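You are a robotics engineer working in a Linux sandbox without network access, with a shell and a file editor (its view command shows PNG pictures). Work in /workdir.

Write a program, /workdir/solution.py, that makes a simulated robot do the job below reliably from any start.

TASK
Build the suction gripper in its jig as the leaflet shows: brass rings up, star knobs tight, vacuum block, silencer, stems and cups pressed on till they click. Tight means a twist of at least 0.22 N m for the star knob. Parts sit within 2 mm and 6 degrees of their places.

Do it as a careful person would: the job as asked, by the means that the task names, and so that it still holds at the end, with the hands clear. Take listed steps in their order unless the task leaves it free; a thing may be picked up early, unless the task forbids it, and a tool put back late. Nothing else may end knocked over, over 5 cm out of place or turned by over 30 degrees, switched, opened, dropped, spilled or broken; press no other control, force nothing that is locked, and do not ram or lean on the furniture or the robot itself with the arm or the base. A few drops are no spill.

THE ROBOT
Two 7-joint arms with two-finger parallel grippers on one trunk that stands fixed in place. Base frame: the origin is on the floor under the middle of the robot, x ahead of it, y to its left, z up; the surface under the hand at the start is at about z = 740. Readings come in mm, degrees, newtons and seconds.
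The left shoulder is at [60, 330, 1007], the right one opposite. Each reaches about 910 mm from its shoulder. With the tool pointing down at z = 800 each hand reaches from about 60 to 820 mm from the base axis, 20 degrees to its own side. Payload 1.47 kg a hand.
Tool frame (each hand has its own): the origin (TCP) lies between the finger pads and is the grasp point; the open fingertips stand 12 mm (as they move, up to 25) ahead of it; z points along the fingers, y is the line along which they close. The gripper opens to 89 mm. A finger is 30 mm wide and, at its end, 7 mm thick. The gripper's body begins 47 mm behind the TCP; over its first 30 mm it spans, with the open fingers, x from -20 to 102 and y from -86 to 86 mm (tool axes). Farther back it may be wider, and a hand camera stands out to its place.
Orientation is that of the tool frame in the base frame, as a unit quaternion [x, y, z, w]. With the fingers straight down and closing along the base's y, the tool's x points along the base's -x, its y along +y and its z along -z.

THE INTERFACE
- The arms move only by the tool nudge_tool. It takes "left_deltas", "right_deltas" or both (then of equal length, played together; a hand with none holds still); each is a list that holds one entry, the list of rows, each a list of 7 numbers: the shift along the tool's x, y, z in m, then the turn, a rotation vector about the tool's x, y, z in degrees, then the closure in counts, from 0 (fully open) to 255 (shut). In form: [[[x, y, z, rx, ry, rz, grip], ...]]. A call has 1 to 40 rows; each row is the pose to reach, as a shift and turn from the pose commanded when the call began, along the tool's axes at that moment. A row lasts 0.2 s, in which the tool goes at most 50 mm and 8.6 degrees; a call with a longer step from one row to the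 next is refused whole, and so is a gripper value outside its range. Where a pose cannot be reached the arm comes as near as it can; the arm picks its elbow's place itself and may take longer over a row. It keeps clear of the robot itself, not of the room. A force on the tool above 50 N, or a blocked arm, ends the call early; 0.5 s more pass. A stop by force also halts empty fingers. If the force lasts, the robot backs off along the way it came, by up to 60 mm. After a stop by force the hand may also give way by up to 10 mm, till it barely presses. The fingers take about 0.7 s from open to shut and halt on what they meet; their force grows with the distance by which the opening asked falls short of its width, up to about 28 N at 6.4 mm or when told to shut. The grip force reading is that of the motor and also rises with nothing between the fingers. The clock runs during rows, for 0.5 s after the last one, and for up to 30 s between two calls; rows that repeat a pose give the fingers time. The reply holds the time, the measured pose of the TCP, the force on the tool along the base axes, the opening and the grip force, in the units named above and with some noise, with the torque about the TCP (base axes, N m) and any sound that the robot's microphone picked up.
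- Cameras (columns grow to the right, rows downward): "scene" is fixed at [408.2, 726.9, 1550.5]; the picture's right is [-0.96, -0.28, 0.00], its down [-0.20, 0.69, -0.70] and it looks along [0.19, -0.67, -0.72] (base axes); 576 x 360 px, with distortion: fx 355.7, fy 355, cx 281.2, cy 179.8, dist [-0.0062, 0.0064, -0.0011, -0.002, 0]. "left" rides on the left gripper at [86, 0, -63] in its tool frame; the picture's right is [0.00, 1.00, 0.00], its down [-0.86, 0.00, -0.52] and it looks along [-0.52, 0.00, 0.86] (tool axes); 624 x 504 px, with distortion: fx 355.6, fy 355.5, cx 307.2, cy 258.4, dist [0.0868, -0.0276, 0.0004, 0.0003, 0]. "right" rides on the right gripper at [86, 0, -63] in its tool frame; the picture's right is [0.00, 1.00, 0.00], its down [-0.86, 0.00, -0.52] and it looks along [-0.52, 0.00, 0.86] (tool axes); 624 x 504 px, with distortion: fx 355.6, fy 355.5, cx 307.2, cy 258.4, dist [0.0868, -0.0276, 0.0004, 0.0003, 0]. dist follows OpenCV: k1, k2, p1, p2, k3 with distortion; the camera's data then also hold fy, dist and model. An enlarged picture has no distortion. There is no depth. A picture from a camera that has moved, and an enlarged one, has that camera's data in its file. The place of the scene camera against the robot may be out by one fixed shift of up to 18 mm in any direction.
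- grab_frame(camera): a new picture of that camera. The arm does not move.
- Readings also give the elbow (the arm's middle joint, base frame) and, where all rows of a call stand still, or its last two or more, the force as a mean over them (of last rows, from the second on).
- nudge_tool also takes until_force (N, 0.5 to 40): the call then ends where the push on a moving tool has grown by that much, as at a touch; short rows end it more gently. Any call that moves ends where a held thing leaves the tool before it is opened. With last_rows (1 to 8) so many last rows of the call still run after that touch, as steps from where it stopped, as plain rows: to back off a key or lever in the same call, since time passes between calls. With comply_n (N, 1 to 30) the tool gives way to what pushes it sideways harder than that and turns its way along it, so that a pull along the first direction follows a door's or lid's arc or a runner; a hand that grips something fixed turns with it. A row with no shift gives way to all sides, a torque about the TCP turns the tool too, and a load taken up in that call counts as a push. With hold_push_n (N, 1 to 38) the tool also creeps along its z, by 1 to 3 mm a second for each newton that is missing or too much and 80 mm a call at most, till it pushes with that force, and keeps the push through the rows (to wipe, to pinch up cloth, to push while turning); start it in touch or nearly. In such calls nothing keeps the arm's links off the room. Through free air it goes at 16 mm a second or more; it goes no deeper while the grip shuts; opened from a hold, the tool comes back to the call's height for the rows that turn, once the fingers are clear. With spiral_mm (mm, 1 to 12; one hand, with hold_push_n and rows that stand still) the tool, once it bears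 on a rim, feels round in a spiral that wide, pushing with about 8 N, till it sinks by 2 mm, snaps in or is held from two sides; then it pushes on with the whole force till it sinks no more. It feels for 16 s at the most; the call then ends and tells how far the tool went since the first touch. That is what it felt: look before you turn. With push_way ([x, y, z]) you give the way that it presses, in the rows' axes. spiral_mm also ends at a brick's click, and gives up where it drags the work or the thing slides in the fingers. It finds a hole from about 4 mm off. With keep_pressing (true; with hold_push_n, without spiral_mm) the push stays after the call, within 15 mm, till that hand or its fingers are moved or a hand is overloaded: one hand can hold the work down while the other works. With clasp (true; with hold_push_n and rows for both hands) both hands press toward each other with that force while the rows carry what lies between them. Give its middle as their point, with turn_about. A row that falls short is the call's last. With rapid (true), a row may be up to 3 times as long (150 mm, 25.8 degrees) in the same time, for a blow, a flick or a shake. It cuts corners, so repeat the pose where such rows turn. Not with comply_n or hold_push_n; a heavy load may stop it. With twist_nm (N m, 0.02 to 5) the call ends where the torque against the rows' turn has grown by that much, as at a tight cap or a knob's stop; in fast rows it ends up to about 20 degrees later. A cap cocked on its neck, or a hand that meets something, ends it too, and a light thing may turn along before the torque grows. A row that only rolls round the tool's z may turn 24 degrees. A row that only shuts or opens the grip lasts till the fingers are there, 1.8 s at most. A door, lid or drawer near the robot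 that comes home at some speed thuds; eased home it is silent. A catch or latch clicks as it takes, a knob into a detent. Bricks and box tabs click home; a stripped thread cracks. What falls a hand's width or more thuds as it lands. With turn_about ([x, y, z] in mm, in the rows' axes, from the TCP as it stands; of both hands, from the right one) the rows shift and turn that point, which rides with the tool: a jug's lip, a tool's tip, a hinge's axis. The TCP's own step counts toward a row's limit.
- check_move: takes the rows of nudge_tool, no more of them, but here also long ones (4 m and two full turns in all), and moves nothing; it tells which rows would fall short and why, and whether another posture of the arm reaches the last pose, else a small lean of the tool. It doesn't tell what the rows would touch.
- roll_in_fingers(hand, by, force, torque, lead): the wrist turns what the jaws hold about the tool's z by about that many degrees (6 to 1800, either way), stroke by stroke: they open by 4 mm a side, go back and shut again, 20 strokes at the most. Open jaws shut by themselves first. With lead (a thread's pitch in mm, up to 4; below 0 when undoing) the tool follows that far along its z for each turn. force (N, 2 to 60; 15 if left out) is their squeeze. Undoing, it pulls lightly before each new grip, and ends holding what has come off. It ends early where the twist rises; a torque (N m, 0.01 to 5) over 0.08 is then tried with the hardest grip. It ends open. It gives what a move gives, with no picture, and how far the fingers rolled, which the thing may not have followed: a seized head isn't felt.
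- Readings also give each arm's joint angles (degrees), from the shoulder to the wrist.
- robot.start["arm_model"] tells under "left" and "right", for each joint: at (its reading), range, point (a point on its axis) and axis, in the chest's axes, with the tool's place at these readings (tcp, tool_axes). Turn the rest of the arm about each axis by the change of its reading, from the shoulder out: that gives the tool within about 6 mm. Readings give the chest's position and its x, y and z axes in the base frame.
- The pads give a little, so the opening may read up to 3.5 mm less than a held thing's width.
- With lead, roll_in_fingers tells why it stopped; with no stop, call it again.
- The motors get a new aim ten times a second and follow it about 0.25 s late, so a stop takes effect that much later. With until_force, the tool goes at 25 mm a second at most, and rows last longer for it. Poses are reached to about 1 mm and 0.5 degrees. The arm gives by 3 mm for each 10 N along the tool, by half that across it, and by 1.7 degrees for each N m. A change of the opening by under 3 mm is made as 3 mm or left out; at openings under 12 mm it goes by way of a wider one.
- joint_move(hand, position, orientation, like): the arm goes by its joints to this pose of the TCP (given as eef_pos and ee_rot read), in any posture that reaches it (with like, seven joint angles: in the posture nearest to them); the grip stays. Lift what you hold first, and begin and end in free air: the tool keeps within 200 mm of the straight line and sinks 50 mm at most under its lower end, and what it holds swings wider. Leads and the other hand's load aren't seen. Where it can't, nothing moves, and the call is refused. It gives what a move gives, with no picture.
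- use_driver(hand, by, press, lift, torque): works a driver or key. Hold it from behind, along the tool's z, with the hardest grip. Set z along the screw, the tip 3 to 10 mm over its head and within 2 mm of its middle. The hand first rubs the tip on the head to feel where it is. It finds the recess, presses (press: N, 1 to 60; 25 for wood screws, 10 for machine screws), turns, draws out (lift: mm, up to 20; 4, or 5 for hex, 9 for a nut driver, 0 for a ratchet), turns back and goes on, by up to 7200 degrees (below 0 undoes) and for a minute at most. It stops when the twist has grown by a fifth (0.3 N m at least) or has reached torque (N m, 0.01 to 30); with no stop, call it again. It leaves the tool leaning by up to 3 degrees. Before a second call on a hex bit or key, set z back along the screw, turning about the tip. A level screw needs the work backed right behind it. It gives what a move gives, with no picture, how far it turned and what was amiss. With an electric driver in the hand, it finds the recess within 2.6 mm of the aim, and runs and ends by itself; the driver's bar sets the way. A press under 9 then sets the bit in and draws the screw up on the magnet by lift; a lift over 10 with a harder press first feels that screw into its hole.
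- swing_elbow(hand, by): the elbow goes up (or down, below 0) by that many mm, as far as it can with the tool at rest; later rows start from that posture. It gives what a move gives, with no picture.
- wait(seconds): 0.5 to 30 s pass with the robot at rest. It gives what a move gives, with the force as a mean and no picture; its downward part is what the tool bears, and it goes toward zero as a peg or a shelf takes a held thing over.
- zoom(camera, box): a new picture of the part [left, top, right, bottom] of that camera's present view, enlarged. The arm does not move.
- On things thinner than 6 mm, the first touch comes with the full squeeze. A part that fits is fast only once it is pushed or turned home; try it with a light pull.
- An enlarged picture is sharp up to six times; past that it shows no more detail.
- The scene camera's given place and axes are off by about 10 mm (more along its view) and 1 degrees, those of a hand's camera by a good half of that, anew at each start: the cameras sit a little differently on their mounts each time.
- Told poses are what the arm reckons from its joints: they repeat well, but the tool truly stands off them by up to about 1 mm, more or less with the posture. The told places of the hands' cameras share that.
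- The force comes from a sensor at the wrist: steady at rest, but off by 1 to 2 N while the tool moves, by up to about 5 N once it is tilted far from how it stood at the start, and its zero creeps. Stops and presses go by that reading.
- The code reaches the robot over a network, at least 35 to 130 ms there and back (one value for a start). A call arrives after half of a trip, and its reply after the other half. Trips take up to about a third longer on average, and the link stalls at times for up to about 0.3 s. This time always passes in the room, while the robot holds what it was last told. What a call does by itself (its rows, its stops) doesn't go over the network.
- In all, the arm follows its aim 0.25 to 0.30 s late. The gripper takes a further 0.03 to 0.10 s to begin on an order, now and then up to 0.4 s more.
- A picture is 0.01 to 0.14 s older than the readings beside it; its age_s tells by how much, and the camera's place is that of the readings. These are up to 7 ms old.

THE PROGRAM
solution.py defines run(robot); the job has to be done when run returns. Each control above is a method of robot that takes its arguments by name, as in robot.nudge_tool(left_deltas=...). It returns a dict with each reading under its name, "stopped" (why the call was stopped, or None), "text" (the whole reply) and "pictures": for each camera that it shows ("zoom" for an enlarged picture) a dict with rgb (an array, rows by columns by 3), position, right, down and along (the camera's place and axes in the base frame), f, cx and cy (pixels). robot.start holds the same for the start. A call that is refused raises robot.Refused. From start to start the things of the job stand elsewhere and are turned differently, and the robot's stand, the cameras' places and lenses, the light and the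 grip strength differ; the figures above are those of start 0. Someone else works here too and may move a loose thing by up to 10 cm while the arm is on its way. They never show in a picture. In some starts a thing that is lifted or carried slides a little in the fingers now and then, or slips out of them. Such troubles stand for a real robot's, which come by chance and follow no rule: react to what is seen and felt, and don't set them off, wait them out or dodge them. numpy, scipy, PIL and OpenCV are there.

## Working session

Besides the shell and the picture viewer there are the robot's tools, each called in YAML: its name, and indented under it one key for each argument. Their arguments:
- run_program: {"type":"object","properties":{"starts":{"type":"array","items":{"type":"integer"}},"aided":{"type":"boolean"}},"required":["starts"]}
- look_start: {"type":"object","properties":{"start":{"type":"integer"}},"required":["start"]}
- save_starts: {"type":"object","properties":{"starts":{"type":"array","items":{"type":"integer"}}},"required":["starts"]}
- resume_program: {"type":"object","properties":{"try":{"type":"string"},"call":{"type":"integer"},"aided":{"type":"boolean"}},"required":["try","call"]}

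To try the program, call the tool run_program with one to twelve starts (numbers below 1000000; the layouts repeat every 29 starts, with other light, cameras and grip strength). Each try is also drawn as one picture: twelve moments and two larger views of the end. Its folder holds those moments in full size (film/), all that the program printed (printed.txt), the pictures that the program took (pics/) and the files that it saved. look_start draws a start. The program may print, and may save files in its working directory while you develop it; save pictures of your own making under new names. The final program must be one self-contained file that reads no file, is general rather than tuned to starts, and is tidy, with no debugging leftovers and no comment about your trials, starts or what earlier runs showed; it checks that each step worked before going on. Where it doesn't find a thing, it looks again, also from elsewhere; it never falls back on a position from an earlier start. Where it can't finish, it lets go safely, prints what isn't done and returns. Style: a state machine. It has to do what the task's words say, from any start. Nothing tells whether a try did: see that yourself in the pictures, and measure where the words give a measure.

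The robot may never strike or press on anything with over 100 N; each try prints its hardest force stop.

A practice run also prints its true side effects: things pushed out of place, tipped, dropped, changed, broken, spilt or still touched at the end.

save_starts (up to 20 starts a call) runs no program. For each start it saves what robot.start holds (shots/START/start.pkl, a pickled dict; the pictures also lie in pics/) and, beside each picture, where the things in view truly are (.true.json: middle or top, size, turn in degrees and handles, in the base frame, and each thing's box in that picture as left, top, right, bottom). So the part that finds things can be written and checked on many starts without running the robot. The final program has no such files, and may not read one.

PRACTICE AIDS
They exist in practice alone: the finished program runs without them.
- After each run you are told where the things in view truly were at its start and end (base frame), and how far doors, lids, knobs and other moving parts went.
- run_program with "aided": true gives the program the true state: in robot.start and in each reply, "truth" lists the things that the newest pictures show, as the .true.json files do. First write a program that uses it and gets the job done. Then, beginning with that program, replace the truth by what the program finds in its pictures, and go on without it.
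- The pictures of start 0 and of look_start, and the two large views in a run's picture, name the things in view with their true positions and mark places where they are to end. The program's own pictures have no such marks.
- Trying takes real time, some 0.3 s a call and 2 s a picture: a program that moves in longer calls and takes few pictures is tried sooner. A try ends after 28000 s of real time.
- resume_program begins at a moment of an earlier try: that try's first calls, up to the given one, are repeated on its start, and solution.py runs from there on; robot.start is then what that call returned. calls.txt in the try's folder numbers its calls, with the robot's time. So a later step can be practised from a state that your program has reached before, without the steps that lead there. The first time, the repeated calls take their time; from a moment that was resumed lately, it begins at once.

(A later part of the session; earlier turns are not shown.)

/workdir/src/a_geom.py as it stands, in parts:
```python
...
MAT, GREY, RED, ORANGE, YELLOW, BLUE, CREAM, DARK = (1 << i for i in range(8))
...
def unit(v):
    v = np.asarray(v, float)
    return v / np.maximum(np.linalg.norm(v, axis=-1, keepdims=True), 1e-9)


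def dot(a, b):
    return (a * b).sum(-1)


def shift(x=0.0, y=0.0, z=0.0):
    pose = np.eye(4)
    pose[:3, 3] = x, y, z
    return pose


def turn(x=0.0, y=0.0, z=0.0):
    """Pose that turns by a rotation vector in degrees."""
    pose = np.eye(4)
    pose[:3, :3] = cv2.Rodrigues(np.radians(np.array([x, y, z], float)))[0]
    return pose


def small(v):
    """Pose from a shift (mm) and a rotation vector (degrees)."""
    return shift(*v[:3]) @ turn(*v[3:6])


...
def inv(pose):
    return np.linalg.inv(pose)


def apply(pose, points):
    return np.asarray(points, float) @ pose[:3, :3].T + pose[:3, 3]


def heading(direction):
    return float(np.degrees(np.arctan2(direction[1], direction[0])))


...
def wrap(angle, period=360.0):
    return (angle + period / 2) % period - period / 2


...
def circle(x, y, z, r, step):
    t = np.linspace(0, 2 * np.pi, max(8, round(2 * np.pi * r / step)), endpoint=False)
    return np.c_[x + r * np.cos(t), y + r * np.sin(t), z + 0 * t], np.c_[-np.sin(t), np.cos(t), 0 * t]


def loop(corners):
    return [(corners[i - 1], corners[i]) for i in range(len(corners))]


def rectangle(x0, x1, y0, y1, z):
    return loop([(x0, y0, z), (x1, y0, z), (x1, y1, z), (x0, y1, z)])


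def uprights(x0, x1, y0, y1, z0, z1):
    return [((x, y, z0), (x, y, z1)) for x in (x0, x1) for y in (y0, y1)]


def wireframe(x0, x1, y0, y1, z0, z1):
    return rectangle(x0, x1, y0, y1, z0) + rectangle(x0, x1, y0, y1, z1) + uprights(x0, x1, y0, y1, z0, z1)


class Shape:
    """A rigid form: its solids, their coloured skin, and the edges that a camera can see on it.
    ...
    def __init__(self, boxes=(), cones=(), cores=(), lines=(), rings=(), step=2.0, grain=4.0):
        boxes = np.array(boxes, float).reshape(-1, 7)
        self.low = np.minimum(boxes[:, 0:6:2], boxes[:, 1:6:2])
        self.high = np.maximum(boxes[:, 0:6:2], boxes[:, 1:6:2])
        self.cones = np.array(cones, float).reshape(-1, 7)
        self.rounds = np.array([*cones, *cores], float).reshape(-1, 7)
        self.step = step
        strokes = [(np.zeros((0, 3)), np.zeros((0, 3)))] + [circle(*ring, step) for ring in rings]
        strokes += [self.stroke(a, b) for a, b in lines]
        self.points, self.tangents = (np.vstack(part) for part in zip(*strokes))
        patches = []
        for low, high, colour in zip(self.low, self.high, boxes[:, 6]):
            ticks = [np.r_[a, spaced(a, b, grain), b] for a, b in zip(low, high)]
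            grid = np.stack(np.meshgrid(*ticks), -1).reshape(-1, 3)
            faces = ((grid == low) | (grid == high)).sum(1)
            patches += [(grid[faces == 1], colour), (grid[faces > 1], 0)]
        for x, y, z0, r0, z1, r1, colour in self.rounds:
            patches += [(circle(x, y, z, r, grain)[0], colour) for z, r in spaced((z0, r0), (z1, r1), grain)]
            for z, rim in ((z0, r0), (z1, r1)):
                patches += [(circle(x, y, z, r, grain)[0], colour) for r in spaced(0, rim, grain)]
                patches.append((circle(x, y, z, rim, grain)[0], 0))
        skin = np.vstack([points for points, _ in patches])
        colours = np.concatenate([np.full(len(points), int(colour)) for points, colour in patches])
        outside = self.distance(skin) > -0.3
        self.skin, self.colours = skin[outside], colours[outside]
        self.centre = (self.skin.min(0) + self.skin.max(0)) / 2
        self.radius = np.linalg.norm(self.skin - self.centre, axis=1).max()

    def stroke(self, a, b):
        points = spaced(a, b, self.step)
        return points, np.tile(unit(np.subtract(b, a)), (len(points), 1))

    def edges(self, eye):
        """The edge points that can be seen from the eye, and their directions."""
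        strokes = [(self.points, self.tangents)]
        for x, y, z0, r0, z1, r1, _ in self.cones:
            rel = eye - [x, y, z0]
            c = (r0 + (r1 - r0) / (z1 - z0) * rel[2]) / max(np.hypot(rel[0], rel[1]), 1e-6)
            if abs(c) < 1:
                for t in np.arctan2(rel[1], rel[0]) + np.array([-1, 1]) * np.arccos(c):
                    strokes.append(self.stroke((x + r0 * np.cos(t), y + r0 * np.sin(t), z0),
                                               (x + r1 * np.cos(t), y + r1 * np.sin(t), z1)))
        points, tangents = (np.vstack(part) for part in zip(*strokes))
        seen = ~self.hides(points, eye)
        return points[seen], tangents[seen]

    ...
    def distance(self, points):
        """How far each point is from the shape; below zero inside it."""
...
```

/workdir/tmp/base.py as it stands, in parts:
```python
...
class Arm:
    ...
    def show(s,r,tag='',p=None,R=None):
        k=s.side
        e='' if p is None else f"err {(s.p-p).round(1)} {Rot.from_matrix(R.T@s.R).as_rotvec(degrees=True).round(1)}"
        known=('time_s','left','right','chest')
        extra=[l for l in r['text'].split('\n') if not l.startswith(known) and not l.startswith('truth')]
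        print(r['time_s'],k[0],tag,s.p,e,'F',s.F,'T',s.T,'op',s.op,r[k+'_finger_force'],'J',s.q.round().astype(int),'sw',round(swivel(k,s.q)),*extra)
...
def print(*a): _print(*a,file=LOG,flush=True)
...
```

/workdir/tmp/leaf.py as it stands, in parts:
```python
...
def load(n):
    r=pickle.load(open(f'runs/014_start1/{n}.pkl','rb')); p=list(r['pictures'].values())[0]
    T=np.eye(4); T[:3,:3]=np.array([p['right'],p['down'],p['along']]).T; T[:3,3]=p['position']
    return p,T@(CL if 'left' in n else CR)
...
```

View /workdir/tmp/m.png

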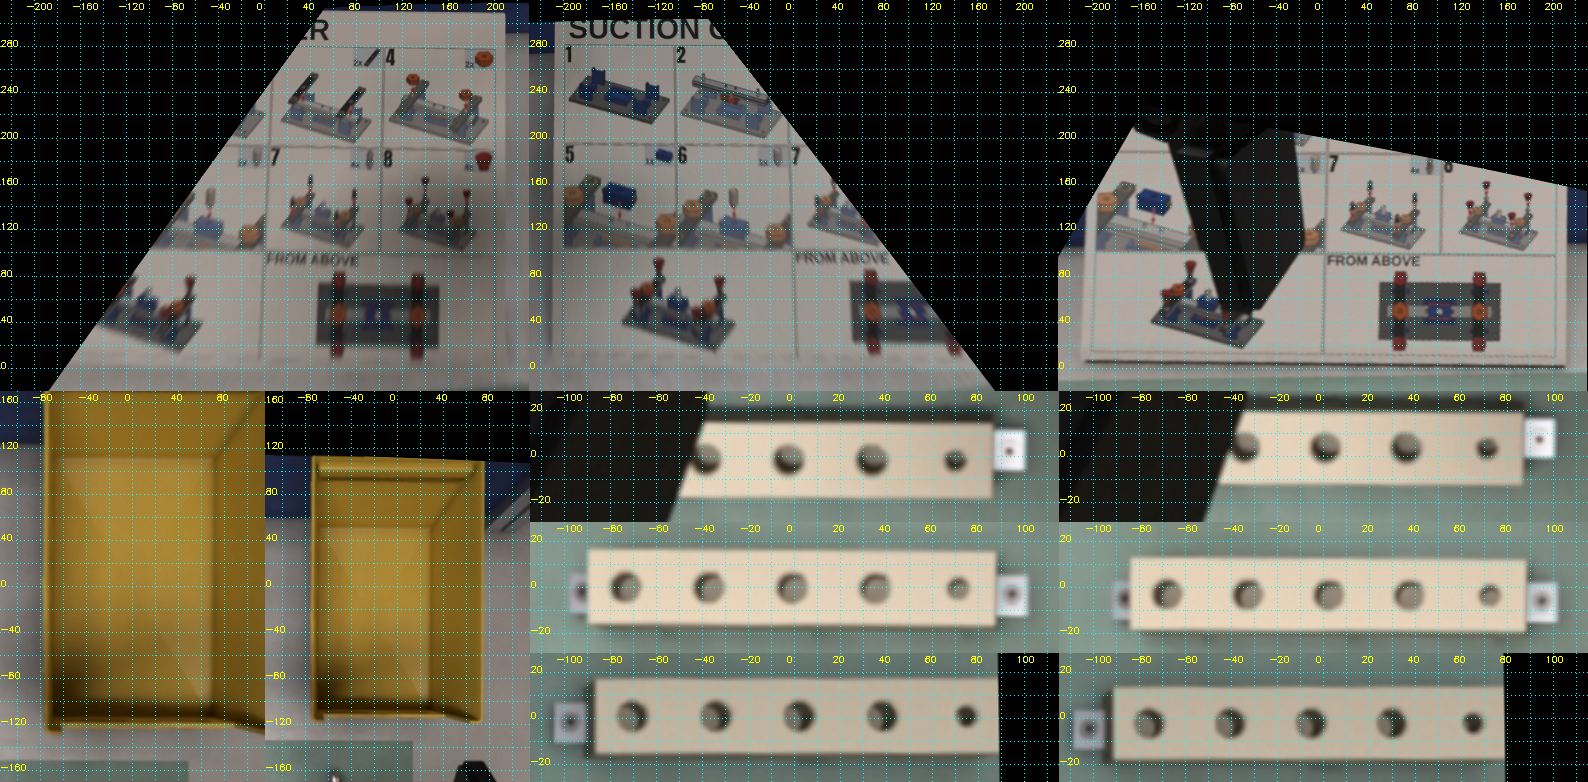

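```bash
cd /workdir && cat > src/b_models.py <<'E'


# ------------------------------------------------------------------ the things, in mm

SIDES = (-1, 1)
METAL = GREY | DARK


def lathe(profile, colour, rings=(), lines=(), step=1.0, grain=3.0):
    """A turned part from its (z, radius) profile."""
    cones = [(0, 0, z0, r0, z1, r1, colour) for (z0, r0), (z1, r1) in zip(profile, profile[1:]) if z1 > z0]
    rings = [(0, 0, z, r) for z, r in [*profile, *rings]]
    return Shape(cones=cones, rings=rings, lines=lines, step=step, grain=grain)


def jig_shape():
    boxes = [(-61, 61, -129, 129, 0, 10, METAL), (-20, 20, -25.3, 25.3, 10, 14, BLUE)]
    lines = rectangle(-61, 61, -129, 129, 10) + wireframe(-27, 27, -34, 34, 10, 26) + rectangle(-20, 20, -25.3, 25.3, 26)
    for s in SIDES:
        y = 85 * s
        boxes += [(20 * s, 27 * s, -34, 34, 10, 26, BLUE), (-20, 20, 25.3 * s, 34 * s, 10, 26, BLUE),
                  (-10, 10, y - 10, y + 10, 10, 30, BLUE)]
        lines += wireframe(-10, 10, y - 10, y + 10, 10, 30)
        for x0, x1 in ((37, 47), (-37, -47)):
            boxes.append((x0, x1, y - 18.8, y + 18.8, 10, 50, BLUE))
            lines += rectangle(x0, x1, y - 18.8, y + 18.8, 10) + uprights(x0, x1, y - 18.8, y + 18.8, 10, 56)
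            lines += [((x, y - 13.4, 50), (x, y + 13.4, 50)) for x in (x0, x1)]
            for k in SIDES:
                boxes.append((x0, x1, y + 13.4 * k, y + 18.8 * k, 50, 56, BLUE))
                lines += [((x0, y + 18.8 * k, 56), (x1, y + 18.8 * k, 56)), ((x0, y + 13.4 * k, 50), (x1, y + 13.4 * k, 50))]
    return Shape(boxes, lines=lines, step=3.0)


def rack_shape():
    boxes = [(-16.5, 16.5, -88, 88, 0, 14, CREAM), (-9, 9, -103, 103, 0, 3, 0)]
    rings = [(0, y, 14, 6.5) for y in (-72, -36, 0, 36, 72)]
    return Shape(boxes, lines=rectangle(-16.5, 16.5, -88, 88, 14), rings=rings, step=3.0)


def bin_shape():
    boxes = [(-117, -105, -75, 75, 0, 70, YELLOW), (-105, 117, -75, 75, 0, 124, YELLOW)]
    lines = rectangle(-115, 112, -73, 73, 0) + uprights(-115, 112, -73, 73, 0, 70) + rectangle(-100, 112, -75, 75, 124)[1:]
    return Shape(boxes, lines=lines, step=8.0, grain=10.0)


def leaflet_shape():
    """The leaflet on its stand; the origin is the middle of its lower edge."""
    def face(y, s):
        return 0.5 * s, y, 0.866 * s

    boxes = [(0.577 * z - 2, 193, -210, 210, z, z + 22, 0) for z in range(0, 264, 22)]
    lines = [(face(y, 3), face(y, 303)) for y in (-210, 210)] + [(face(0, 12), face(0, 276))]
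    lines += [(face(y, 100), face(y, 276)) for y in (-100, 100)]
    lines += [(face(-205, s), face(205, s)) for s in (3, 100, 188, 276, 303)]
    shape = Shape(boxes, step=8.0, grain=14.0)
    shape.points, shape.tangents = (np.vstack(part) for part in zip(*(shape.stroke(a, b) for a, b in lines)))
    shape.see_through = True
    return shape


def beam_shape():
    bar, foot = (-115, 115, -12.5, 12.5, 16, 36), (-24, 24, -17.7, 17.7, 0, 16)
    pegs = [(x * s, r, z) for s in SIDES for x, r, z in ((85, 3.9, 58), (15.2, 2.9, 42))]
    return Shape([(*bar, METAL), (*foot, ORANGE)], cones=[(x, 0, 36, r, z, r, METAL) for x, r, z in pegs],
                 lines=wireframe(*bar) + wireframe(*foot), rings=[(x, 0, z - 1, r) for x, r, z in pegs])


def arm_shape():
    bar = (-85, 85, -12.5, 12.5, 0, 12)
    rings = [(70 * s, 0, 12, r) for s in SIDES for r in (7.3, 11)] + [(0, 0, 12, 5.3)]
    shape = Shape([(*bar, METAL)], lines=wireframe(*bar), rings=rings, step=1.5)
    ringed = (shape.skin[:, 2] > 11.9) & (np.hypot(np.abs(shape.skin[:, 0]) - 70, shape.skin[:, 1]) < 13)
    shape.colours[ringed] = 0
    brass = np.vstack([circle(70 * s, 0, 12, 9.2, 1.0)[0] for s in SIDES])
    shape.skin, shape.colours = np.vstack([shape.skin, brass]), np.r_[shape.colours, np.full(len(brass), YELLOW | CREAM)]
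    return shape


def knob_shape():
    t = np.radians(np.arange(0, 360, 5))
    r = 17.6 + 1.4 * np.cos(6 * t)
    lines = [line for z in (6.5, 21.5) for line in loop(np.c_[r * np.cos(t), r * np.sin(t), z + 0 * t])]
    lobes = [(13.6 * np.cos(a), 13.6 * np.sin(a), 6.5, 5.2, 21.5, 5.2, ORANGE) for a in t[::12]]
    return Shape(cores=[(0, 0, 0, 10, 6.5, 10, ORANGE), (0, 0, 6.5, 16, 21.5, 16, ORANGE), *lobes],
                 lines=lines, rings=[(0, 0, 22, 4.7)])


def block_shape():
    body = (-24, 24, -13, 13, 0, 24)
    return Shape([(*body, BLUE), (-30, 30, -4, 4, 10, 18, YELLOW)], lines=wireframe(*body), rings=[(0, 0, 24, 5.2)], step=1.2)


@lru_cache(None)
def gripper_shape(opening):
    """Fingers, body, camera and wrist in the tool frame, at a whole number of mm of opening."""
    half, tip = opening / 2, fingertip(opening)
    knuckle = np.interp(opening, (0, 19, 44, 89), (54, 61, 72, 86))
    boxes = [(-24, 24, -51, 51, -100, -42, 0), (-36, 36, -51, 51, -150, -100, 0), (-57, -24, -30, 30, -120, -78, 0),
             (20, 100, -20, 20, -130, -80, 0), (70, 96, -14, 14, -104, -65, 0), (70, 108, -14, 14, -104, -80, 0)]
    for s in SIDES:
        boxes += [(-15, 15, half * s, (half + 7) * s, tip - 13, tip, 0),
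                  (-15, 15, half * s, (half + 12) * s, tip - 38, tip - 13, 0),
                  (-17, 17, half * s, (half + 26) * s, tip - 56, tip - 36, 0),
                  (-19, 19, min(half, 25) * s, knuckle * s, -95, tip - 52, 0)]
    return Shape(boxes, cores=[(0, 0, -295, 46, -150, 44, 0)], grain=12.0)


def fingertip(opening):
    """How far the fingertips stand ahead of the TCP."""
    return float(np.interp(opening, (0, 19, 44, 68, 89), (24.5, 25, 23.5, 19, 12)))


@dataclass
class Pinch:
    """A way to take a part: the pads close on `centre` along `axis`, which is `width` wide there."""
    centre: tuple
    axis: tuple
    width: float
    depth: float
    offsets: tuple = (0,)
    cost: float = 0.0


@dataclass(eq=False)
class Kind:
    """A kind of thing. It looks the same every `period` degrees about its z; 0 means that it is round."""
    name: str
    shape: Shape
    count: int = 1
    period: float = 360.0
    key: int = 0
    key_reach: float = 0.0
    rests: list = field(default_factory=list)
    pinches: list = field(default_factory=list)


X, Y, Z = np.eye(3)
UPRIGHT = np.eye(4)
JIG = Kind('jig', jig_shape(), period=180, key=BLUE)
RACK = Kind('rack', rack_shape(), period=180, key=CREAM)
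BIN = Kind('bin', bin_shape(), key=YELLOW)
LEAFLET = Kind('leaflet', leaflet_shape())
BEAM = Kind('main beam', beam_shape(), 1, 180, ORANGE, 20, [UPRIGHT])
ARM = Kind('cross arm', arm_shape(), 2, 180, METAL, 6, [UPRIGHT])
KNOB = Kind('star knob', knob_shape(), 2, 60, ORANGE, 6, [UPRIGHT])
BLOCK = Kind('vacuum block', block_shape(), 1, 180, BLUE, 6, [UPRIGHT])
SILENCER = Kind('silencer', lathe([(0, 2.5), (1.5, 4), (10, 4), (10, 8), (36.4, 8), (38, 6.4)], GREY),
                1, 0, GREY, 0, [shift(z=8) @ turn(y=90)])
STEM = Kind('cup stem', lathe([(0, 4.8), (1.2, 6), (11.5, 6), (11.5, 9), (17.5, 9), (17.5, 6.8), (36.5, 6.8), (36.5, 8),
                               (40.5, 8), (40.5, 3.5), (47.9, 3.5), (49, 2.4)], METAL),
            4, 0, METAL, 2, [shift(z=9.75) @ turn(y=92.4)])
CUP = Kind('suction cup', lathe([(0, 9), (9, 9), (12, 12.5), (15, 9.7), (22, 15)], RED), 4, 0, RED, 4, [UPRIGHT])
E
python3 - <<'E'
s=open('/workdir/src/a_geom.py').read()
s=s.replace("        self.step = step\n","        self.step = step\n        self.see_through = False\n")
s=s.replace("seen = ~self.hides(points, eye)\n","seen = ~self.hides(points, eye) | self.see_through\n")
open('/workdir/src/a_geom.py','w').write(s)
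E
cat > src/c_vision.py <<'E'


# ------------------------------------------------------------------ vision

MOUNT = shift(86, 0, -63)
MOUNT[:3, :3] = np.array([[0, 1, 0], [-0.8558, 0, -0.5173], [-0.5173, 0, 0.8558]]).T
DIRECTIONS = 8


@dataclass(eq=False)
class Thing:
    kind: Kind
    pose: np.ndarray
    quality: float = 0.0

    @property
    def shape(self):
        return self.kind.shape

    @property
    def centre(self):
        return apply(self.pose, self.shape.centre)

    def hides(self, points, eye, grow=0.5):
        back = inv(self.pose)
        return self.shape.hides(apply(back, points), apply(back, eye), grow)


class Camera:
    """What is learnt about one hand camera: the error of its told place, and the mat's colour in it."""

    def __init__(self):
        self.correction = np.eye(4)
        self.mat = None

    def learn_colour(self, rgb):
        logs = np.log(cv2.GaussianBlur(rgb.astype(np.float32), (0, 0), 1.5) + 4)[::3, ::3].reshape(-1, 3)
        red, blue = logs[:, 0] - logs[:, 1], logs[:, 2] - logs[:, 1]
        green = (red < -0.08) & (red > -0.5) & (red + blue < -0.14) & (blue < 0.08) & (logs[:, 1] > 4)
        if green.mean() > 0.25 or self.mat is None:
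            self.mat = np.median(logs[green if green.any() else ~green], axis=0)


class View:
    """One picture of a hand camera."""

    def __init__(self, picture, camera, opening):
        self.rgb = np.ascontiguousarray(picture['rgb'])
        self.camera = camera
        self.gripper = gripper_shape(round(opening))
        self.told = shift(*picture['position'])
        self.told[:3, :3] = Rotation.from_matrix(np.array([picture[k] for k in ('right', 'down', 'along')]).T).as_matrix()
        self.focal = np.array([picture['f'], picture.get('fy', picture['f'])])
        self.middle = np.array([picture['cx'], picture['cy']])
        self.dist = picture.get('dist', np.zeros(5))
        self.tool = self.told @ inv(MOUNT)
        self.soft = cv2.GaussianBlur(np.sqrt(self.rgb.astype(np.float32) / 255), (0, 0), 0.8)
        self.noise = float(np.median(np.linalg.norm(self.soft[::3, 2:] - self.soft[::3, :-2], axis=2))) / 2
        self.levels = {}

    @property
    def pose(self):
        return self.told @ self.camera.correction

    @property
    def eye(self):
        return self.pose[:3, 3]

    def pixels(self, points):
        """Pixels of points in the camera's frame."""
        depth = np.maximum(points[..., 2], 1e-3)
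        x, y = np.clip(points[..., 0] / depth, -1.5, 1.5), np.clip(points[..., 1] / depth, -1.5, 1.5)
        k1, k2, p1, p2, _ = self.dist
        r2 = x * x + y * y
        k = 1 + k1 * r2 + k2 * r2 * r2
        bent = [x * k + 2 * p1 * x * y + p2 * (r2 + 2 * x * x), y * k + 2 * p2 * x * y + p1 * (r2 + 2 * y * y)]
        return self.middle + self.focal * np.stack(bent, -1)

    def inside(self, pixels, border=3):
        return ((pixels > border) & (pixels < np.array(self.rgb.shape[1::-1]) - 1 - border)).all(-1)

    def behind_fingers(self, points, grow=1.5):
        back = inv(self.tool)
        lens = apply(back, self.eye)
        points = apply(back, points)
        return self.gripper.hides(points, lens + 30 * unit(points - lens)[:, None], grow)

    def shows(self, points, hiders=()):
        """Which points of the room lie in the picture with nothing before them."""
        seen = self.inside(self.pixels(apply(inv(self.pose), points))) & ~self.behind_fingers(points)
        for thing in hiders:
            along = unit(points - self.eye)
            close = seen & (np.linalg.norm(np.cross(thing.centre - self.eye, along), axis=1) < thing.shape.radius + 2)
            seen[close] = ~thing.hides(points[close], self.eye)
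        return seen

    def colours(self, rgb):
        """The colour classes, as bits, of smoothed pixel values."""
        logs = np.log(rgb + 4) - self.camera.mat
        a, b = logs[..., 0] - logs[..., 1] - 0.17, logs[..., 2] - logs[..., 1] - 0.09
        light = logs.max(-1)
        classes = {MAT: (a < -0.085) & (a > -0.4) & (a + b < -0.15) & (b > -0.25),
                   GREY: (a > -0.11) & (a < 0.16) & (np.abs(b) < 0.2) & (a + b > -0.19) & (light > -0.9),
                   DARK: (np.abs(a) < 0.25) & (np.abs(b) < 0.25) & (light < -0.55),
                   RED: (a > 0.35) & (b > -0.45 * a),
                   ORANGE: (a > 0.3) & (b < -0.45 * a) & (b > -2.2 * a),
                   YELLOW: (a > 0) & (a < 0.55) & (b < -0.3) & (b < -1.5 * a),
                   BLUE: (b > 0.2) & (a < -0.03),
                   CREAM: (a > 0.02) & (a < 0.25) & (b < -0.1) & (b > -0.45) & (light > -0.3)}
        return sum(mask.astype(np.uint8) * np.uint8(bit) for bit, mask in classes.items())

    def level(self, distance, grain):
        """The picture prepared for searching, with pixels of about `grain` mm at that distance."""
        shrink = 1.5 ** max(0, round(np.log(grain * self.focal[0] / distance) / np.log(1.5)))
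        if shrink not in self.levels:
            self.levels[shrink] = Level(self, shrink)
        return self.levels[shrink]


class Level:
    """A shrunk, undistorted picture as colour classes and edge strength by direction."""

    def __init__(self, view, shrink):
        self.focal, self.middle = view.focal / shrink, view.middle / shrink
        self.size = np.round(np.array(view.rgb.shape[1::-1]) / shrink).astype(int)
        u, v = np.meshgrid(np.arange(self.size[0]), np.arange(self.size[1]))
        self.rays = np.stack([(u - self.middle[0]) / self.focal[0], (v - self.middle[1]) / self.focal[1], 1 + 0 * u], -1)
        source = view.pixels(self.rays).astype(np.float32)
        rgb = cv2.remap(cv2.GaussianBlur(view.rgb.astype(np.float32), (0, 0), 0.55 * shrink + 0.2), source, None,
                        cv2.INTER_LINEAR, borderMode=cv2.BORDER_REPLICATE)
        blocked = view.behind_fingers(apply(view.pose, 200 * self.rays[1::3, 1::3].reshape(-1, 3)), 2.0)
        blocked = blocked.reshape(self.rays[1::3, 1::3].shape[:2]).astype(np.uint8)
        self.valid = view.inside(source, 1) & (cv2.resize(blocked, tuple(self.size)) == 0)
        self.valid[[0, -1]] = self.valid[:, [0, -1]] = False
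        self.colours = view.colours(rgb) * self.valid
        soft = np.sqrt(rgb / 255)
        dx, dy = cv2.Sobel(soft, -1, 1, 0, scale=1 / 8), cv2.Sobel(soft, -1, 0, 1, scale=1 / 8)
        angles = np.arange(DIRECTIONS) * np.pi / DIRECTIONS
        across = np.stack([np.linalg.norm(dy * np.cos(t) - dx * np.sin(t), axis=2) for t in angles], -1)
        floor = 0.004 + 1.5 * view.noise / shrink
        strength = np.clip((across - 1.2 * np.roll(across, DIRECTIONS // 2, -1) - floor) / 0.025, 0, 1).astype(np.float32)
        self.corners = np.minimum(*np.split(cv2.blur(strength, (15, 15)), 2, -1)).max(-1)
        self.edges = 0.7 * cv2.dilate(strength, np.ones((3, 3))) + 0.3 * strength

    def cells(self, points):
        uv = np.rint(self.middle + self.focal * points[..., :2] / np.maximum(points[..., 2:], 1e-3))
        uv = np.clip(uv, 0, self.size - 1).astype(np.int32)
        return uv[..., 1], uv[..., 0]


def thin(count, limit):
    return np.linspace(0, count - 1, min(count, limit)).astype(int)


def visible_skin(shape, eye, limit):
    pick = np.flatnonzero(shape.colours)
    pick = pick[thin(len(pick), 3 * limit)]
    pick = pick[~shape.hides(shape.skin[pick], eye)]
    return shape.skin[pick], shape.colours[pick]


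def sweep(view, shape, pose, offsets, grain=1.2):
    """Evidence, from -0.5 to 0.5, that the shape stands at the pose shifted by each of the offsets."""
    back = inv(view.pose)
    placed = back @ pose
    level = view.level(np.linalg.norm(apply(placed, shape.centre)), grain)
    eye = inv(placed)[:3, 3]
    points, tangents = shape.edges(eye)
    pick = thin(len(points), 90)
    points, tangents = apply(placed, points[pick]), tangents[pick] @ placed[:3, :3].T
    flat = tangents[:, :2] * points[:, 2:] - points[:, :2] * tangents[:, 2:]
    direction = np.rint(np.arctan2(flat[:, 1], flat[:, 0]) * DIRECTIONS / np.pi).astype(int) % DIRECTIONS
    moves = (offsets @ back[:3, :3].T).astype(np.float32)[:, None]
    v, u = level.cells(points.astype(np.float32) + moves)
    evidence = ((level.edges[v, u, direction] - 0.3) * level.valid[v, u]).mean(1)
    skin, colours = visible_skin(shape, eye, 25)
    if len(skin):
        v, u = level.cells(apply(placed, skin).astype(np.float32) + moves)
        evidence += 0.6 * ((((level.colours[v, u] & colours) > 0) - 0.7) * level.valid[v, u]).mean(1)
    return evidence


def match_edges(view, placed, points, tangents, reach):
    """For each edge point: the edge's normal in the picture, the nearest real edge and its strength."""
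    pixels = view.pixels(apply(placed, points))
    along = unit(view.pixels(apply(placed, points + 0.1 * tangents)) - pixels)
    normals = np.c_[-along[:, 1], along[:, 0]]
    steps = np.arange(-np.ceil(2.5 * reach + 2), np.ceil(2.5 * reach + 2) + 0.1, 0.5)
    line = pixels[:, None] + normals[:, None] * steps[None, :, None]
    profile = sum(cv2.remap(view.soft, (line + side * along[:, None]).astype(np.float32), None, cv2.INTER_LINEAR,
                            borderMode=cv2.BORDER_REPLICATE) for side in (-1.5, 0, 1.5)) / 3
    slope, steps = np.linalg.norm(profile[:, 2:] - profile[:, :-2], axis=2), steps[1:-1]
    peaks = (slope[:, 1:-1] > slope[:, :-2]) & (slope[:, 1:-1] >= slope[:, 2:]) & (slope[:, 1:-1] > 0.008 + 1.5 * view.noise)
    merit = peaks * np.minimum(slope[:, 1:-1], 0.05) * np.exp(-0.5 * (steps[1:-1] / reach) ** 2)
    best, rows = merit.argmax(1) + 1, np.arange(len(points))
    before, top, after = slope[rows, best - 1], slope[rows, best], slope[rows, best + 1]
    found = merit.max(1) > 0
    offsets = found * (steps[best] + 0.25 * (before - after) / np.minimum(before - 2 * top + after, -1e-6))
    return normals, pixels + normals * offsets[:, None], offsets, found * np.minimum(top / 0.04, 1)


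def visible_edges(view, thing, hiders):
    points, tangents = thing.shape.edges(apply(inv(thing.pose), view.eye))
    seen = view.shows(apply(thing.pose, points), hiders) if len(points) else np.zeros(0, bool)
    return points[seen], tangents[seen], seen.mean() if len(points) else 0.0


def adjust(things, views, model, spread, slack, hiders=()):
    """Fit the parameters x of model(x) -> (move of the things, move of the camera) to the pictures' edges."""
    spread = np.asarray(spread, float)
    x = np.zeros(len(spread))
    for stage, reach_mm in enumerate(slack * np.array([1, 0.7, 0.5, 0.35, 0.25, 0.15, 0.1])):
        moves = [model(x + 1e-3 * e) for e in [0 * x, *np.eye(len(x))]]
        residuals, slopes, scales = [], [], []
        for view, thing in itertools.product(views, things):
            placed = [inv(view.pose @ camera) @ move @ thing.pose for move, camera in moves]
            if stage in (0, 3):
                others = [Thing(t.kind, moves[0][0] @ t.pose) for t in things if t is not thing] + list(hiders)
                view.tracked[thing] = visible_edges(view, Thing(thing.kind, view.pose @ placed[0]), others)
            points, tangents, _ = view.tracked[thing]
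            if len(points) < 5:
                continue
            reach = max(1.2, reach_mm * view.focal[0] / np.linalg.norm(apply(placed[0], points).mean(0)))
            normals, targets, _, weights = match_edges(view, placed[0], points, tangents, reach)
            errors = np.array([dot(view.pixels(apply(p, points)) - targets, normals) * weights for p in placed])
            residuals.append(errors[0])
            slopes.append((errors[1:] - errors[0]).T / 1e-3)
            scales.append(np.full(len(points), max(reach / 2.5, 0.6)))
        if not residuals:
            break
        r, jacobian, scale = np.concatenate(residuals), np.vstack(slopes), np.concatenate(scales)
        step = np.zeros(len(x))
        for _ in range(6):
            w = 0.25 / (scale ** 2 + (r + jacobian @ step) ** 2)
            step = -np.linalg.solve(jacobian.T @ (jacobian * w[:, None]) + np.diag(spread ** -2.0),
                                    jacobian.T @ (w * r) + x / spread ** 2)
        x = x + step
    for view in views:
        view.tracked.clear()
    return model(x)


def fit(things, views, spread, slack=3.0, hiders=(), axes=UPRIGHT):
    """The move that lays the things on the pictures; spread is its likely size along and about the axes."""
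    pivot = axes.copy()
    pivot[:3, 3] = things[0].centre
    back = inv(pivot)
    return adjust(things, views, lambda x: (pivot @ small(x) @ back, UPRIGHT), spread, slack, hiders)[0]


def judge(thing, view, hiders=()):
    """How well the picture agrees with the thing (0 to 1), and how much of the thing it can show."""
    points, tangents, share = visible_edges(view, thing, hiders)
    if len(points) < 8:
        return 0.0, 0.0
    placed = inv(view.pose) @ thing.pose
    tolerance = max(1.0, 0.5 * view.focal[0] / np.linalg.norm(apply(placed, thing.shape.centre)))
    _, _, offsets, weights = match_edges(view, placed, points, tangents, tolerance)
    quality = np.mean((np.abs(offsets) < tolerance) * np.minimum(2 * weights, 1))
    skin, colours = visible_skin(thing.shape, inv(placed)[:3, 3], 60)
    seen = view.shows(apply(thing.pose, skin), hiders) if len(skin) else np.zeros(0, bool)
    if seen.sum() > 3:
        u, v = np.rint(view.pixels(apply(placed, skin[seen]))).astype(int).T
        quality *= min(1.0, np.mean(view.colours(255 * view.soft[v, u] ** 2) & colours[seen] > 0) / 0.8)
    return float(quality), share
E
sed -i 's/        self.levels = {}/        self.levels, self.tracked = {}, {}/' src/c_vision.py
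cat > tmp/dev.py <<'E'
import sys,glob,pickle,json,time,os
from PIL import Image
for _f in sorted(glob.glob('/workdir/src/[a-z]_*.py')):
    exec(compile(open(_f).read(),_f,'exec'))
np.set_printoptions(suppress=True,precision=2,linewidth=200)
def loadview(f,cams):
    r=pickle.load(open(f,'rb')); p=list(r['pictures'].values())[0]
    v=View(p,cams[r['side']],r['tool'][2]); v.r=r; v.name=os.path.basename(f)[:-4]; v.side=r['side']
    if 'dist' in p: v.camera.learn_colour(v.rgb)
    return v
def startviews(s,cams):
    d=pickle.load(open(f'/workdir/shots/{s}/start.pkl','rb')); out=[]
    for c in ('left','right'):
        v=View(d['pictures'][c],cams[c],d[c+'_opening']); v.camera.learn_colour(v.rgb); v.side=c; v.name='start'+c; out.append(v)
    return out
def draw(v,things,sc=1,im=None):
    im=cv2.resize(v.rgb if im is None else im,None,fx=sc,fy=sc,interpolation=cv2.INTER_LINEAR)
    for t in things:
        P,Tn,_=visible_edges(v,t,[o for o in things if o is not t])
        if len(P)<3: continue
        M=inv(v.pose)@t.pose
        tol=max(1.0, 0.5*v.focal[0]/np.linalg.norm(apply(M,t.shape.centre)))
        _,_,off,w=match_edges(v,M,P,Tn,tol)
        for (a,b),o,k in zip((v.pixels(apply(M,P))+.5)*sc-.5,off,w):
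            im[int(round(b)),int(round(a))]=(0,255,0) if abs(o)<tol and k>0 else (255,0,255)
    return im
PAL={MAT:(0,110,0),DARK:(40,40,90),GREY:(170,170,170),CREAM:(255,255,180),YELLOW:(255,255,0),ORANGE:(255,130,0),RED:(255,0,0),BLUE:(0,80,255)}
def classes(v,dist=400):
    L=v.level(dist,1.2); im=np.zeros((*L.colours.shape,3),np.uint8)
    for b,c in PAL.items(): im[(L.colours&b)>0]=c
    im[~L.valid]=(90,0,90); return im
def save(ims,cols,f='/workdir/tmp/m.png',sc=1):
    H=max(i.shape[0] for i in ims);W=max(i.shape[1] for i in ims)
    o=np.zeros((H*((len(ims)+cols-1)//cols),W*cols,3),np.uint8)
    for k,i in enumerate(ims): o[k//cols*H:k//cols*H+i.shape[0],k%cols*W:k%cols*W+i.shape[1]]=i
    if sc!=1: o=cv2.resize(o,None,fx=sc,fy=sc,interpolation=cv2.INTER_AREA)
    Image.fromarray(o).save(f)
def truth(s):
    T={}
    for c in ('scene','left','right'):
        for t in json.load(open(f'/workdir/shots/{s}/pics/000_{c}.true.json'))['things']: T[(t['name'],tuple(t['centre']))]=t
    return list(T.values())
E
cat > tmp/t1.py <<'E'
exec(open('/workdir/tmp/dev.py').read())
ims=[]
for s in (0,1,2):
    cams={'left':Camera(),'right':Camera()}; startviews(s,cams)
    for n in ('survey_right0','survey_left0'):
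        v=loadview(f'runs/014_start{s}/{n}.pkl',cams); t=time.time(); ims.append(classes(v)); print(time.time()-t,v.noise,np.exp(v.camera.mat))
save(ims,3,sc=.85)
E
python3 tmp/t1.py
```

```text
0.3222215175628662 0.0023054764606058598 [117.62 135.04 123.78]
0.24779939651489258 0.004177840892225504 [129.51 152.84 143.96]
0.24224138259887695 0.0019206134602427483 [117.16 131.72 122.47]
0.2505979537963867 0.002045372501015663 [104.7  120.71 113.8 ]
0.25284790992736816 0.004094768315553665 [115.01 130.07 117.54]
0.2480144500732422 0.0019692741334438324 [133.84 161.97 153.49]
```

View /workdir/tmp/m.png

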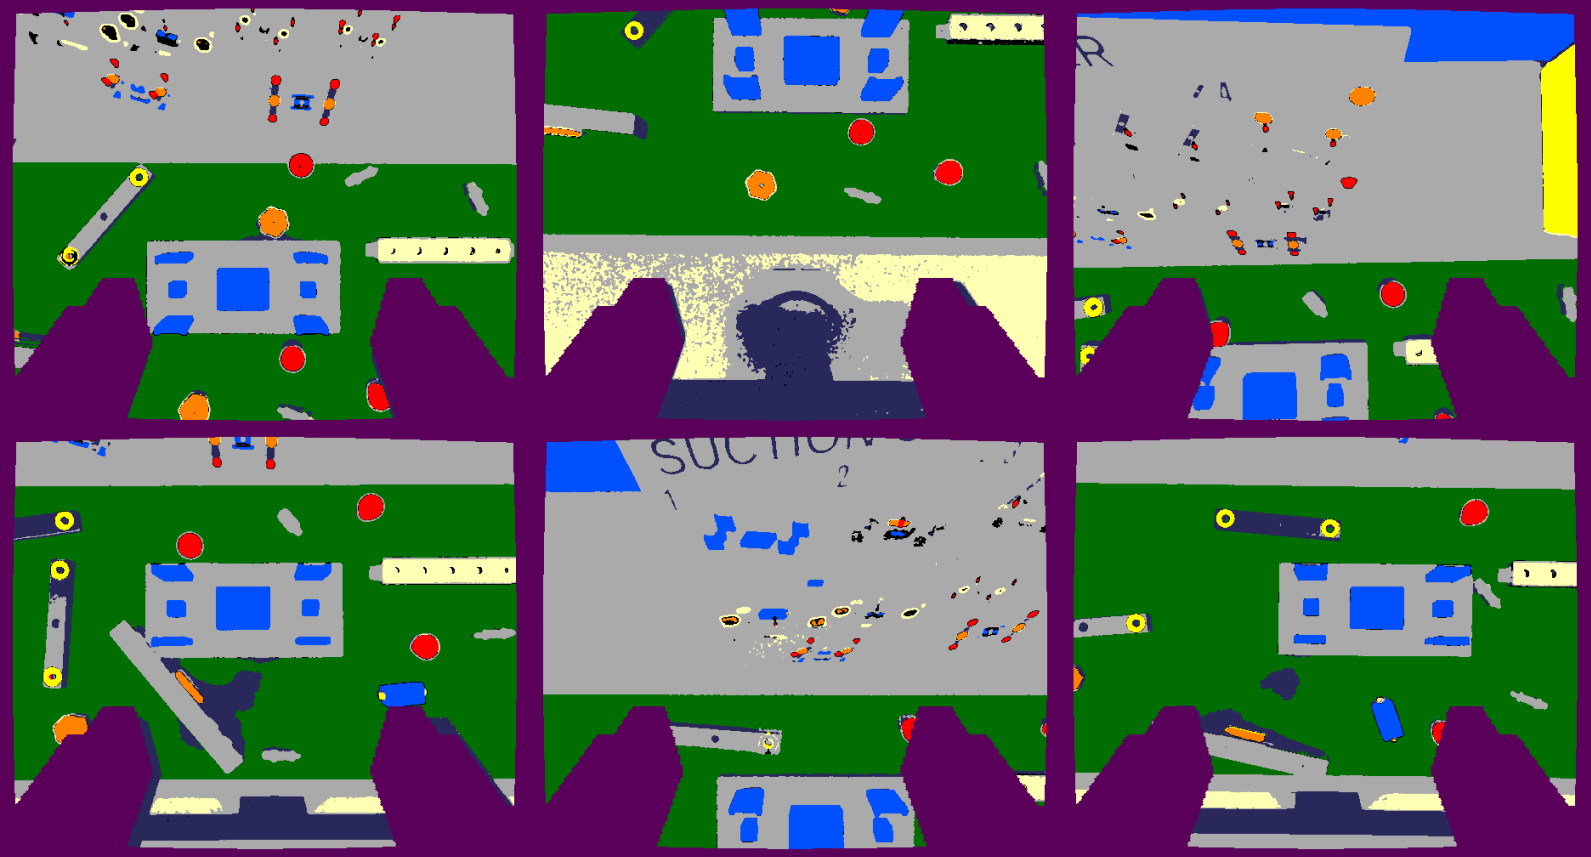

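```bash
cd /workdir && python3 - <<'E'
s=open('src/c_vision.py').read()
s=s.replace("""        classes = {MAT: (a < -0.085) & (a > -0.4) & (a + b < -0.15) & (b > -0.25),""","""        mat = (a < -0.085) & (a > -0.4) & (a + b < -0.15) & (b > -0.25) & (light > -1.3)
        classes = {MAT: mat,""")
s=s.replace("DARK: (np.abs(a) < 0.25) & (np.abs(b) < 0.25) & (light < -0.55),","DARK: (np.abs(a) < 0.3) & (np.abs(b) < 0.3) & (light < -0.55) & ~mat,")
s+='''

def spots(view, level, mask, height):
    """Where the rays of the marked pixels meet the level plane at that height."""
    rays = level.rays[mask] @ view.pose[:3, :3].T
    rays = rays[rays[:, 2] < -0.45 * np.linalg.norm(rays, axis=1)]
    return view.eye + rays * ((height - view.eye[2]) / rays[:, 2:])


def key_spots(view, kind, height, pitch):
    """Grid points at which the picture has the colour and the corners to hold the middle of such a thing."""
    distance = (view.eye[2] - height) / max(-view.pose[2, 2], 0.5)
    level = view.level(distance, 1.2)
    reach = 2 * round(kind.key_reach * level.focal[0] / distance) + 1
    mask = cv2.dilate((level.colours & kind.key > 0).astype(np.uint8), np.ones((reach, reach))) > 0
    if kind.key & METAL:
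        mask &= cv2.dilate(level.corners, np.ones((5, 5))) > 0.035
    points = spots(view, level, mask & level.valid, height)
    cells = np.unique(np.rint(points[:, :2] / pitch), axis=0)
    return np.c_[cells * pitch, np.full(len(cells), height)]


def resting(rest, shape, support):
    """The pose of a resting thing whose middle is over the origin."""
    pose = shift(z=support) @ rest
    pose[:2, 3] -= apply(pose, shape.centre)[:2]
    return pose


def guesses(view, kind, rest, support, allowed, limit):
    """The most likely places in one picture, as (evidence, pose)."""
    start = resting(rest, kind.shape, support)
    grain = max(1.2, kind.shape.radius / 50)
    points = key_spots(view, kind, apply(start, kind.shape.centre)[2], 1.7 * grain)
    points = points[allowed(view, points)] * [1, 1, 0]
    period = kind.period if abs(rest[2, 2]) > 0.999 else 360
    yaws = np.linspace(0, period, max(1, int(period * kind.shape.radius / (230 * grain))), endpoint=False)
    evidence = np.zeros((len(yaws), len(points)))
    tiles = np.unique(np.floor(points / (70 * grain)), axis=0, return_inverse=True)[1].ravel()
    for tile in np.unique(tiles):
        middle = points[tiles == tile].mean(0)
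        for row, yaw in zip(evidence, yaws):
            row[tiles == tile] = sweep(view, kind.shape, shift(*middle) @ turn(z=yaw) @ start, points[tiles == tile] - middle, grain)
    found, best = [], evidence.max(0)
    while len(found) < limit and len(best) and best.max() > 0.05:
        i = best.argmax()
        found.append((best[i], shift(*points[i]) @ turn(z=yaws[evidence[:, i].argmax()]) @ start))
        best[np.linalg.norm(points - points[i], axis=1) < 0.6 * kind.shape.radius] = 0
    return found


def settle(thing, views, hiders=(), slack=3.0, lift=0.3):
    """The thing fitted to the pictures that show it, as one that rests on a level surface."""
    hiders = [t for t in hiders if t is not thing]
    views = [view for view in views if visible_edges(view, thing, hiders)[2] > 0.35]
    views = sorted(views, key=lambda view: np.linalg.norm(view.eye - thing.centre) / view.focal[0])[:3]
    if not views:
        return Thing(thing.kind, thing.pose, 0.0)
    spread = (slack, slack, lift, 0.05, 0.05, 60 * slack / thing.shape.radius)
    result = Thing(thing.kind, fit([thing], views, spread, slack, hiders) @ thing.pose)
    marks = np.array([judge(result, view, hiders) for view in views])
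    result.quality = float(marks[:, 0] @ marks[:, 1] ** 2 / max((marks[:, 1] ** 2).sum(), 0.5))
    return result


def end_for_end(thing):
    middle = shift(*thing.centre)
    return Thing(thing.kind, middle @ turn(z=180) @ inv(middle) @ thing.pose)


def search(kind, views, known, allowed, rests, support=TABLE, wanted=1):
    """Things of a kind in the pictures, best first, apart from the known ones."""
    def free(view, points):
        keep = allowed(points)
        keep[keep] = view.shows(points[keep], known)
        return keep

    found = []
    for rest in rests:
        tried = []
        ranked = [guess for view in views for guess in guesses(view, kind, rest, support, free, wanted + 2)]
        for _, pose in sorted(ranked, key=lambda guess: -guess[0]):
            thing = Thing(kind, pose)
            if len(tried) < wanted + 3 and all(np.linalg.norm(thing.centre - t.centre) > 8 for t in tried):
                options = [settle(thing, views, known)]
                if abs(rest[2, 2]) < 0.999:
                    options.append(settle(end_for_end(options[0]), views, known))
                tried.append(max(options, key=lambda t: t.quality))
        found += tried
    distinct = []
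    for thing in sorted(found, key=lambda t: -t.quality):
        if not any(overlap(thing, other) for other in distinct + list(known)):
            distinct.append(thing)
    return distinct


def overlap(a, b):
    if np.linalg.norm(a.centre - b.centre) > a.shape.radius + b.shape.radius:
        return False
    return bool(np.mean(b.shape.distance(apply(inv(b.pose) @ a.pose, a.shape.skin)) < -1.0) > 0.08
                or np.linalg.norm(a.centre - b.centre) < 6)


def sweep_region(kind, views, middle, extent, yaws, grain):
    """The best place for a large fixed thing within a region, by all the pictures together."""
    xs, ys = (np.arange(-e, e + 1, 1.7 * grain) for e in extent)
    offsets = np.array([(x, y, 0) for x in xs for y in ys])
    poses = [shift(middle[0], middle[1], TABLE) @ turn(z=yaw) for yaw in yaws]
    evidence = np.array([sum(sweep(view, kind.shape, pose, offsets, grain) for view in views) for pose in poses])
    row, column = np.unravel_index(evidence.argmax(), evidence.shape)
    return Thing(kind, shift(*offsets[column]) @ poses[row], float(evidence.max()))
'''
open('src/c_vision.py','w').write(s)
E
cat > tmp/t2.py <<'E'
exec(open('/workdir/tmp/dev.py').read())
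ims=[]
anyw=lambda P:(P[:,0]>200)&(P[:,0]<1000)&(abs(P[:,1])<700)
for s in range(29):
    cams={'left':Camera(),'right':Camera()}; V=startviews(s,cams); t=time.time()
    out=[]
    for v in V:
        f=search(JIG,[v],[],anyw,[UPRIGHT]); out.append(f)
    print(s,round(time.time()-t,1),*[f"| {f[0].pose[:2,3]} {wrap(heading(f[0].pose[:3,0]),180):.1f} q {[round(x.quality,2) for x in f]}" if f else None for f in out])
E
python3 tmp/t2.py
```

```text
0 3.1 | [611.75   1.84] -0.2 q [0.92, 0.25, 0.16] | [626.91  -2.97] -0.1 q [0.45, 0.15, 0.1]
1 3.3 | [468.71  56.19] -0.1 q [0.81, 0.15, 0.14] | [464.48  41.2 ] 0.7 q [0.48, 0.15]
2 3.8 | [465.3  -48.98] -0.7 q [0.88, 0.22, 0.16] | [471.6  -47.35] 0.0 q [0.85, 0.05, 0.0]
3 3.7 | [ 619.12 -100.97] -0.5 q [0.75, 0.16, 0.06] | [ 612.19 -112.03] -0.7 q [0.54, 0.19, 0.08]
4 3.5 | [ 479.91 -101.23] -0.1 q [0.65, 0.26, 0.19] | [473.09 -88.6 ] -0.8 q [0.26]
5 3.2 | [568.24  45.73] 0.6 q [0.67] | [565.9   50.29] -0.4 q [0.91, 0.16, 0.12]
6 3.7 | [567.23 -48.82] -0.7 q [0.8, 0.24, 0.18] | [573.92 -52.02] -0.5 q [0.83, 0.15, 0.11]
7 3.9 | [570.15   3.  ] 0.2 q [0.62, 0.13, 0.0] | [566.61  -0.69] -0.1 q [0.8, 0.14, 0.13]
8 3.1 | [575.03 -37.49] 0.2 q [0.48, 0.05] | [564.9  -54.21] 0.2 q [0.77, 0.29, 0.2]
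9 3.5 | [511.43  -1.14] -0.1 q [0.69, 0.25, 0.21] | [518.17  -0.31] -0.2 q [0.93, 0.22, 0.18]
10 3.5 | [520.61 -66.85] -0.1 q [0.65, 0.07] | [523.25 -52.66] 0.1 q [0.8, 0.19, 0.18]
11 3.3 | [525.36 -43.9 ] 0.6 q [0.51, 0.14, 0.13] | [521.22 -50.44] -0.0 q [0.77, 0.15]
12 3.0 | [621.89  96.22] -0.0 q [0.59, 0.17, 0.12] | [617.22 105.84] -0.0 q [0.78, 0.17, 0.16]
13 3.3 | [567.45   3.01] 0.4 q [0.69, 0.17, 0.08] | [578.32   3.32] 0.0 q [0.91, 0.18]
14 3.4 | [510.82  -5.6 ] -0.6 q [0.89, 0.16] | [522.59   5.45] 1.7 q [0.48, 0.2, 0.14]
15 3.6 | [517.98 -94.23] -0.6 q [0.9, 0.22, 0.15] | [ 518.65 -115.35] -0.6 q [0.19, 0.15]
16 3.8 | [ 517.42 -103.08] 0.0 q [0.91, 0.22, 0.0] | [522.05 -96.35] 0.1 q [0.65, 0.15, 0.1]
17 4.2 | [470.54 -49.81] 0.1 q [0.75, 0.14] | [473.03 -52.12] 0.9 q [0.57, 0.25, 0.21]
18 3.3 | [573.5   -2.87] -0.4 q [0.92] | [563.86  -7.22] 0.4 q [0.68, 0.17, 0.15]
19 3.2 | [577.   -58.59] 0.1 q [0.7, 0.22, 0.21] | [564.29 -53.75] 0.5 q [0.92, 0.18, 0.14]
20 4.2 | [466.17 -54.44] 0.6 q [0.66, 0.19, 0.17] | [468.51 -56.6 ] -0.4 q [0.53, 0.21, 0.17]
21 3.5 | [567.63 -47.24] 0.6 q [0.9, 0.13, 0.07] | [574.53 -45.8 ] 0.7 q [0.86, 0.16, 0.0]
22 3.5 | [516.14  51.7 ] -0.1 q [0.71, 0.26, 0.16] | [522.21  50.76] 0.4 q [0.89, 0.2, 0.16]
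23 3.4 | [473.7  -5.8] 0.3 q [0.85, 0.29, 0.16] | [475.05  -0.15] -0.1 q [0.66, 0.18, 0.0]
24 3.3 | [625.38 -42.51] 0.3 q [0.9, 0.22, 0.2] | [617.67 -46.09] -0.8 q [0.79, 0.2, 0.16]
25 3.0 | [576.15 -50.44] -0.7 q [0.44, 0.09, 0.08] | [567.65 -54.14] 0.3 q [0.88, 0.21, 0.12]
26 3.0 | [569.92 -50.14] -0.1 q [0.74, 0.07] | [562.69 -49.57] 0.9 q [0.88, 0.12]
27 3.8 | [519.53  -2.63] 0.1 q [0.63, 0.19, 0.16] | [505.67   2.1 ] -0.0 q [0.61, 0.08, 0.06]
28 3.7 | [565.53  56.17] -0.4 q [0.69, 0.16, 0.12] | [573.64  43.51] -0.2 q [0.89, 0.19, 0.18]
```

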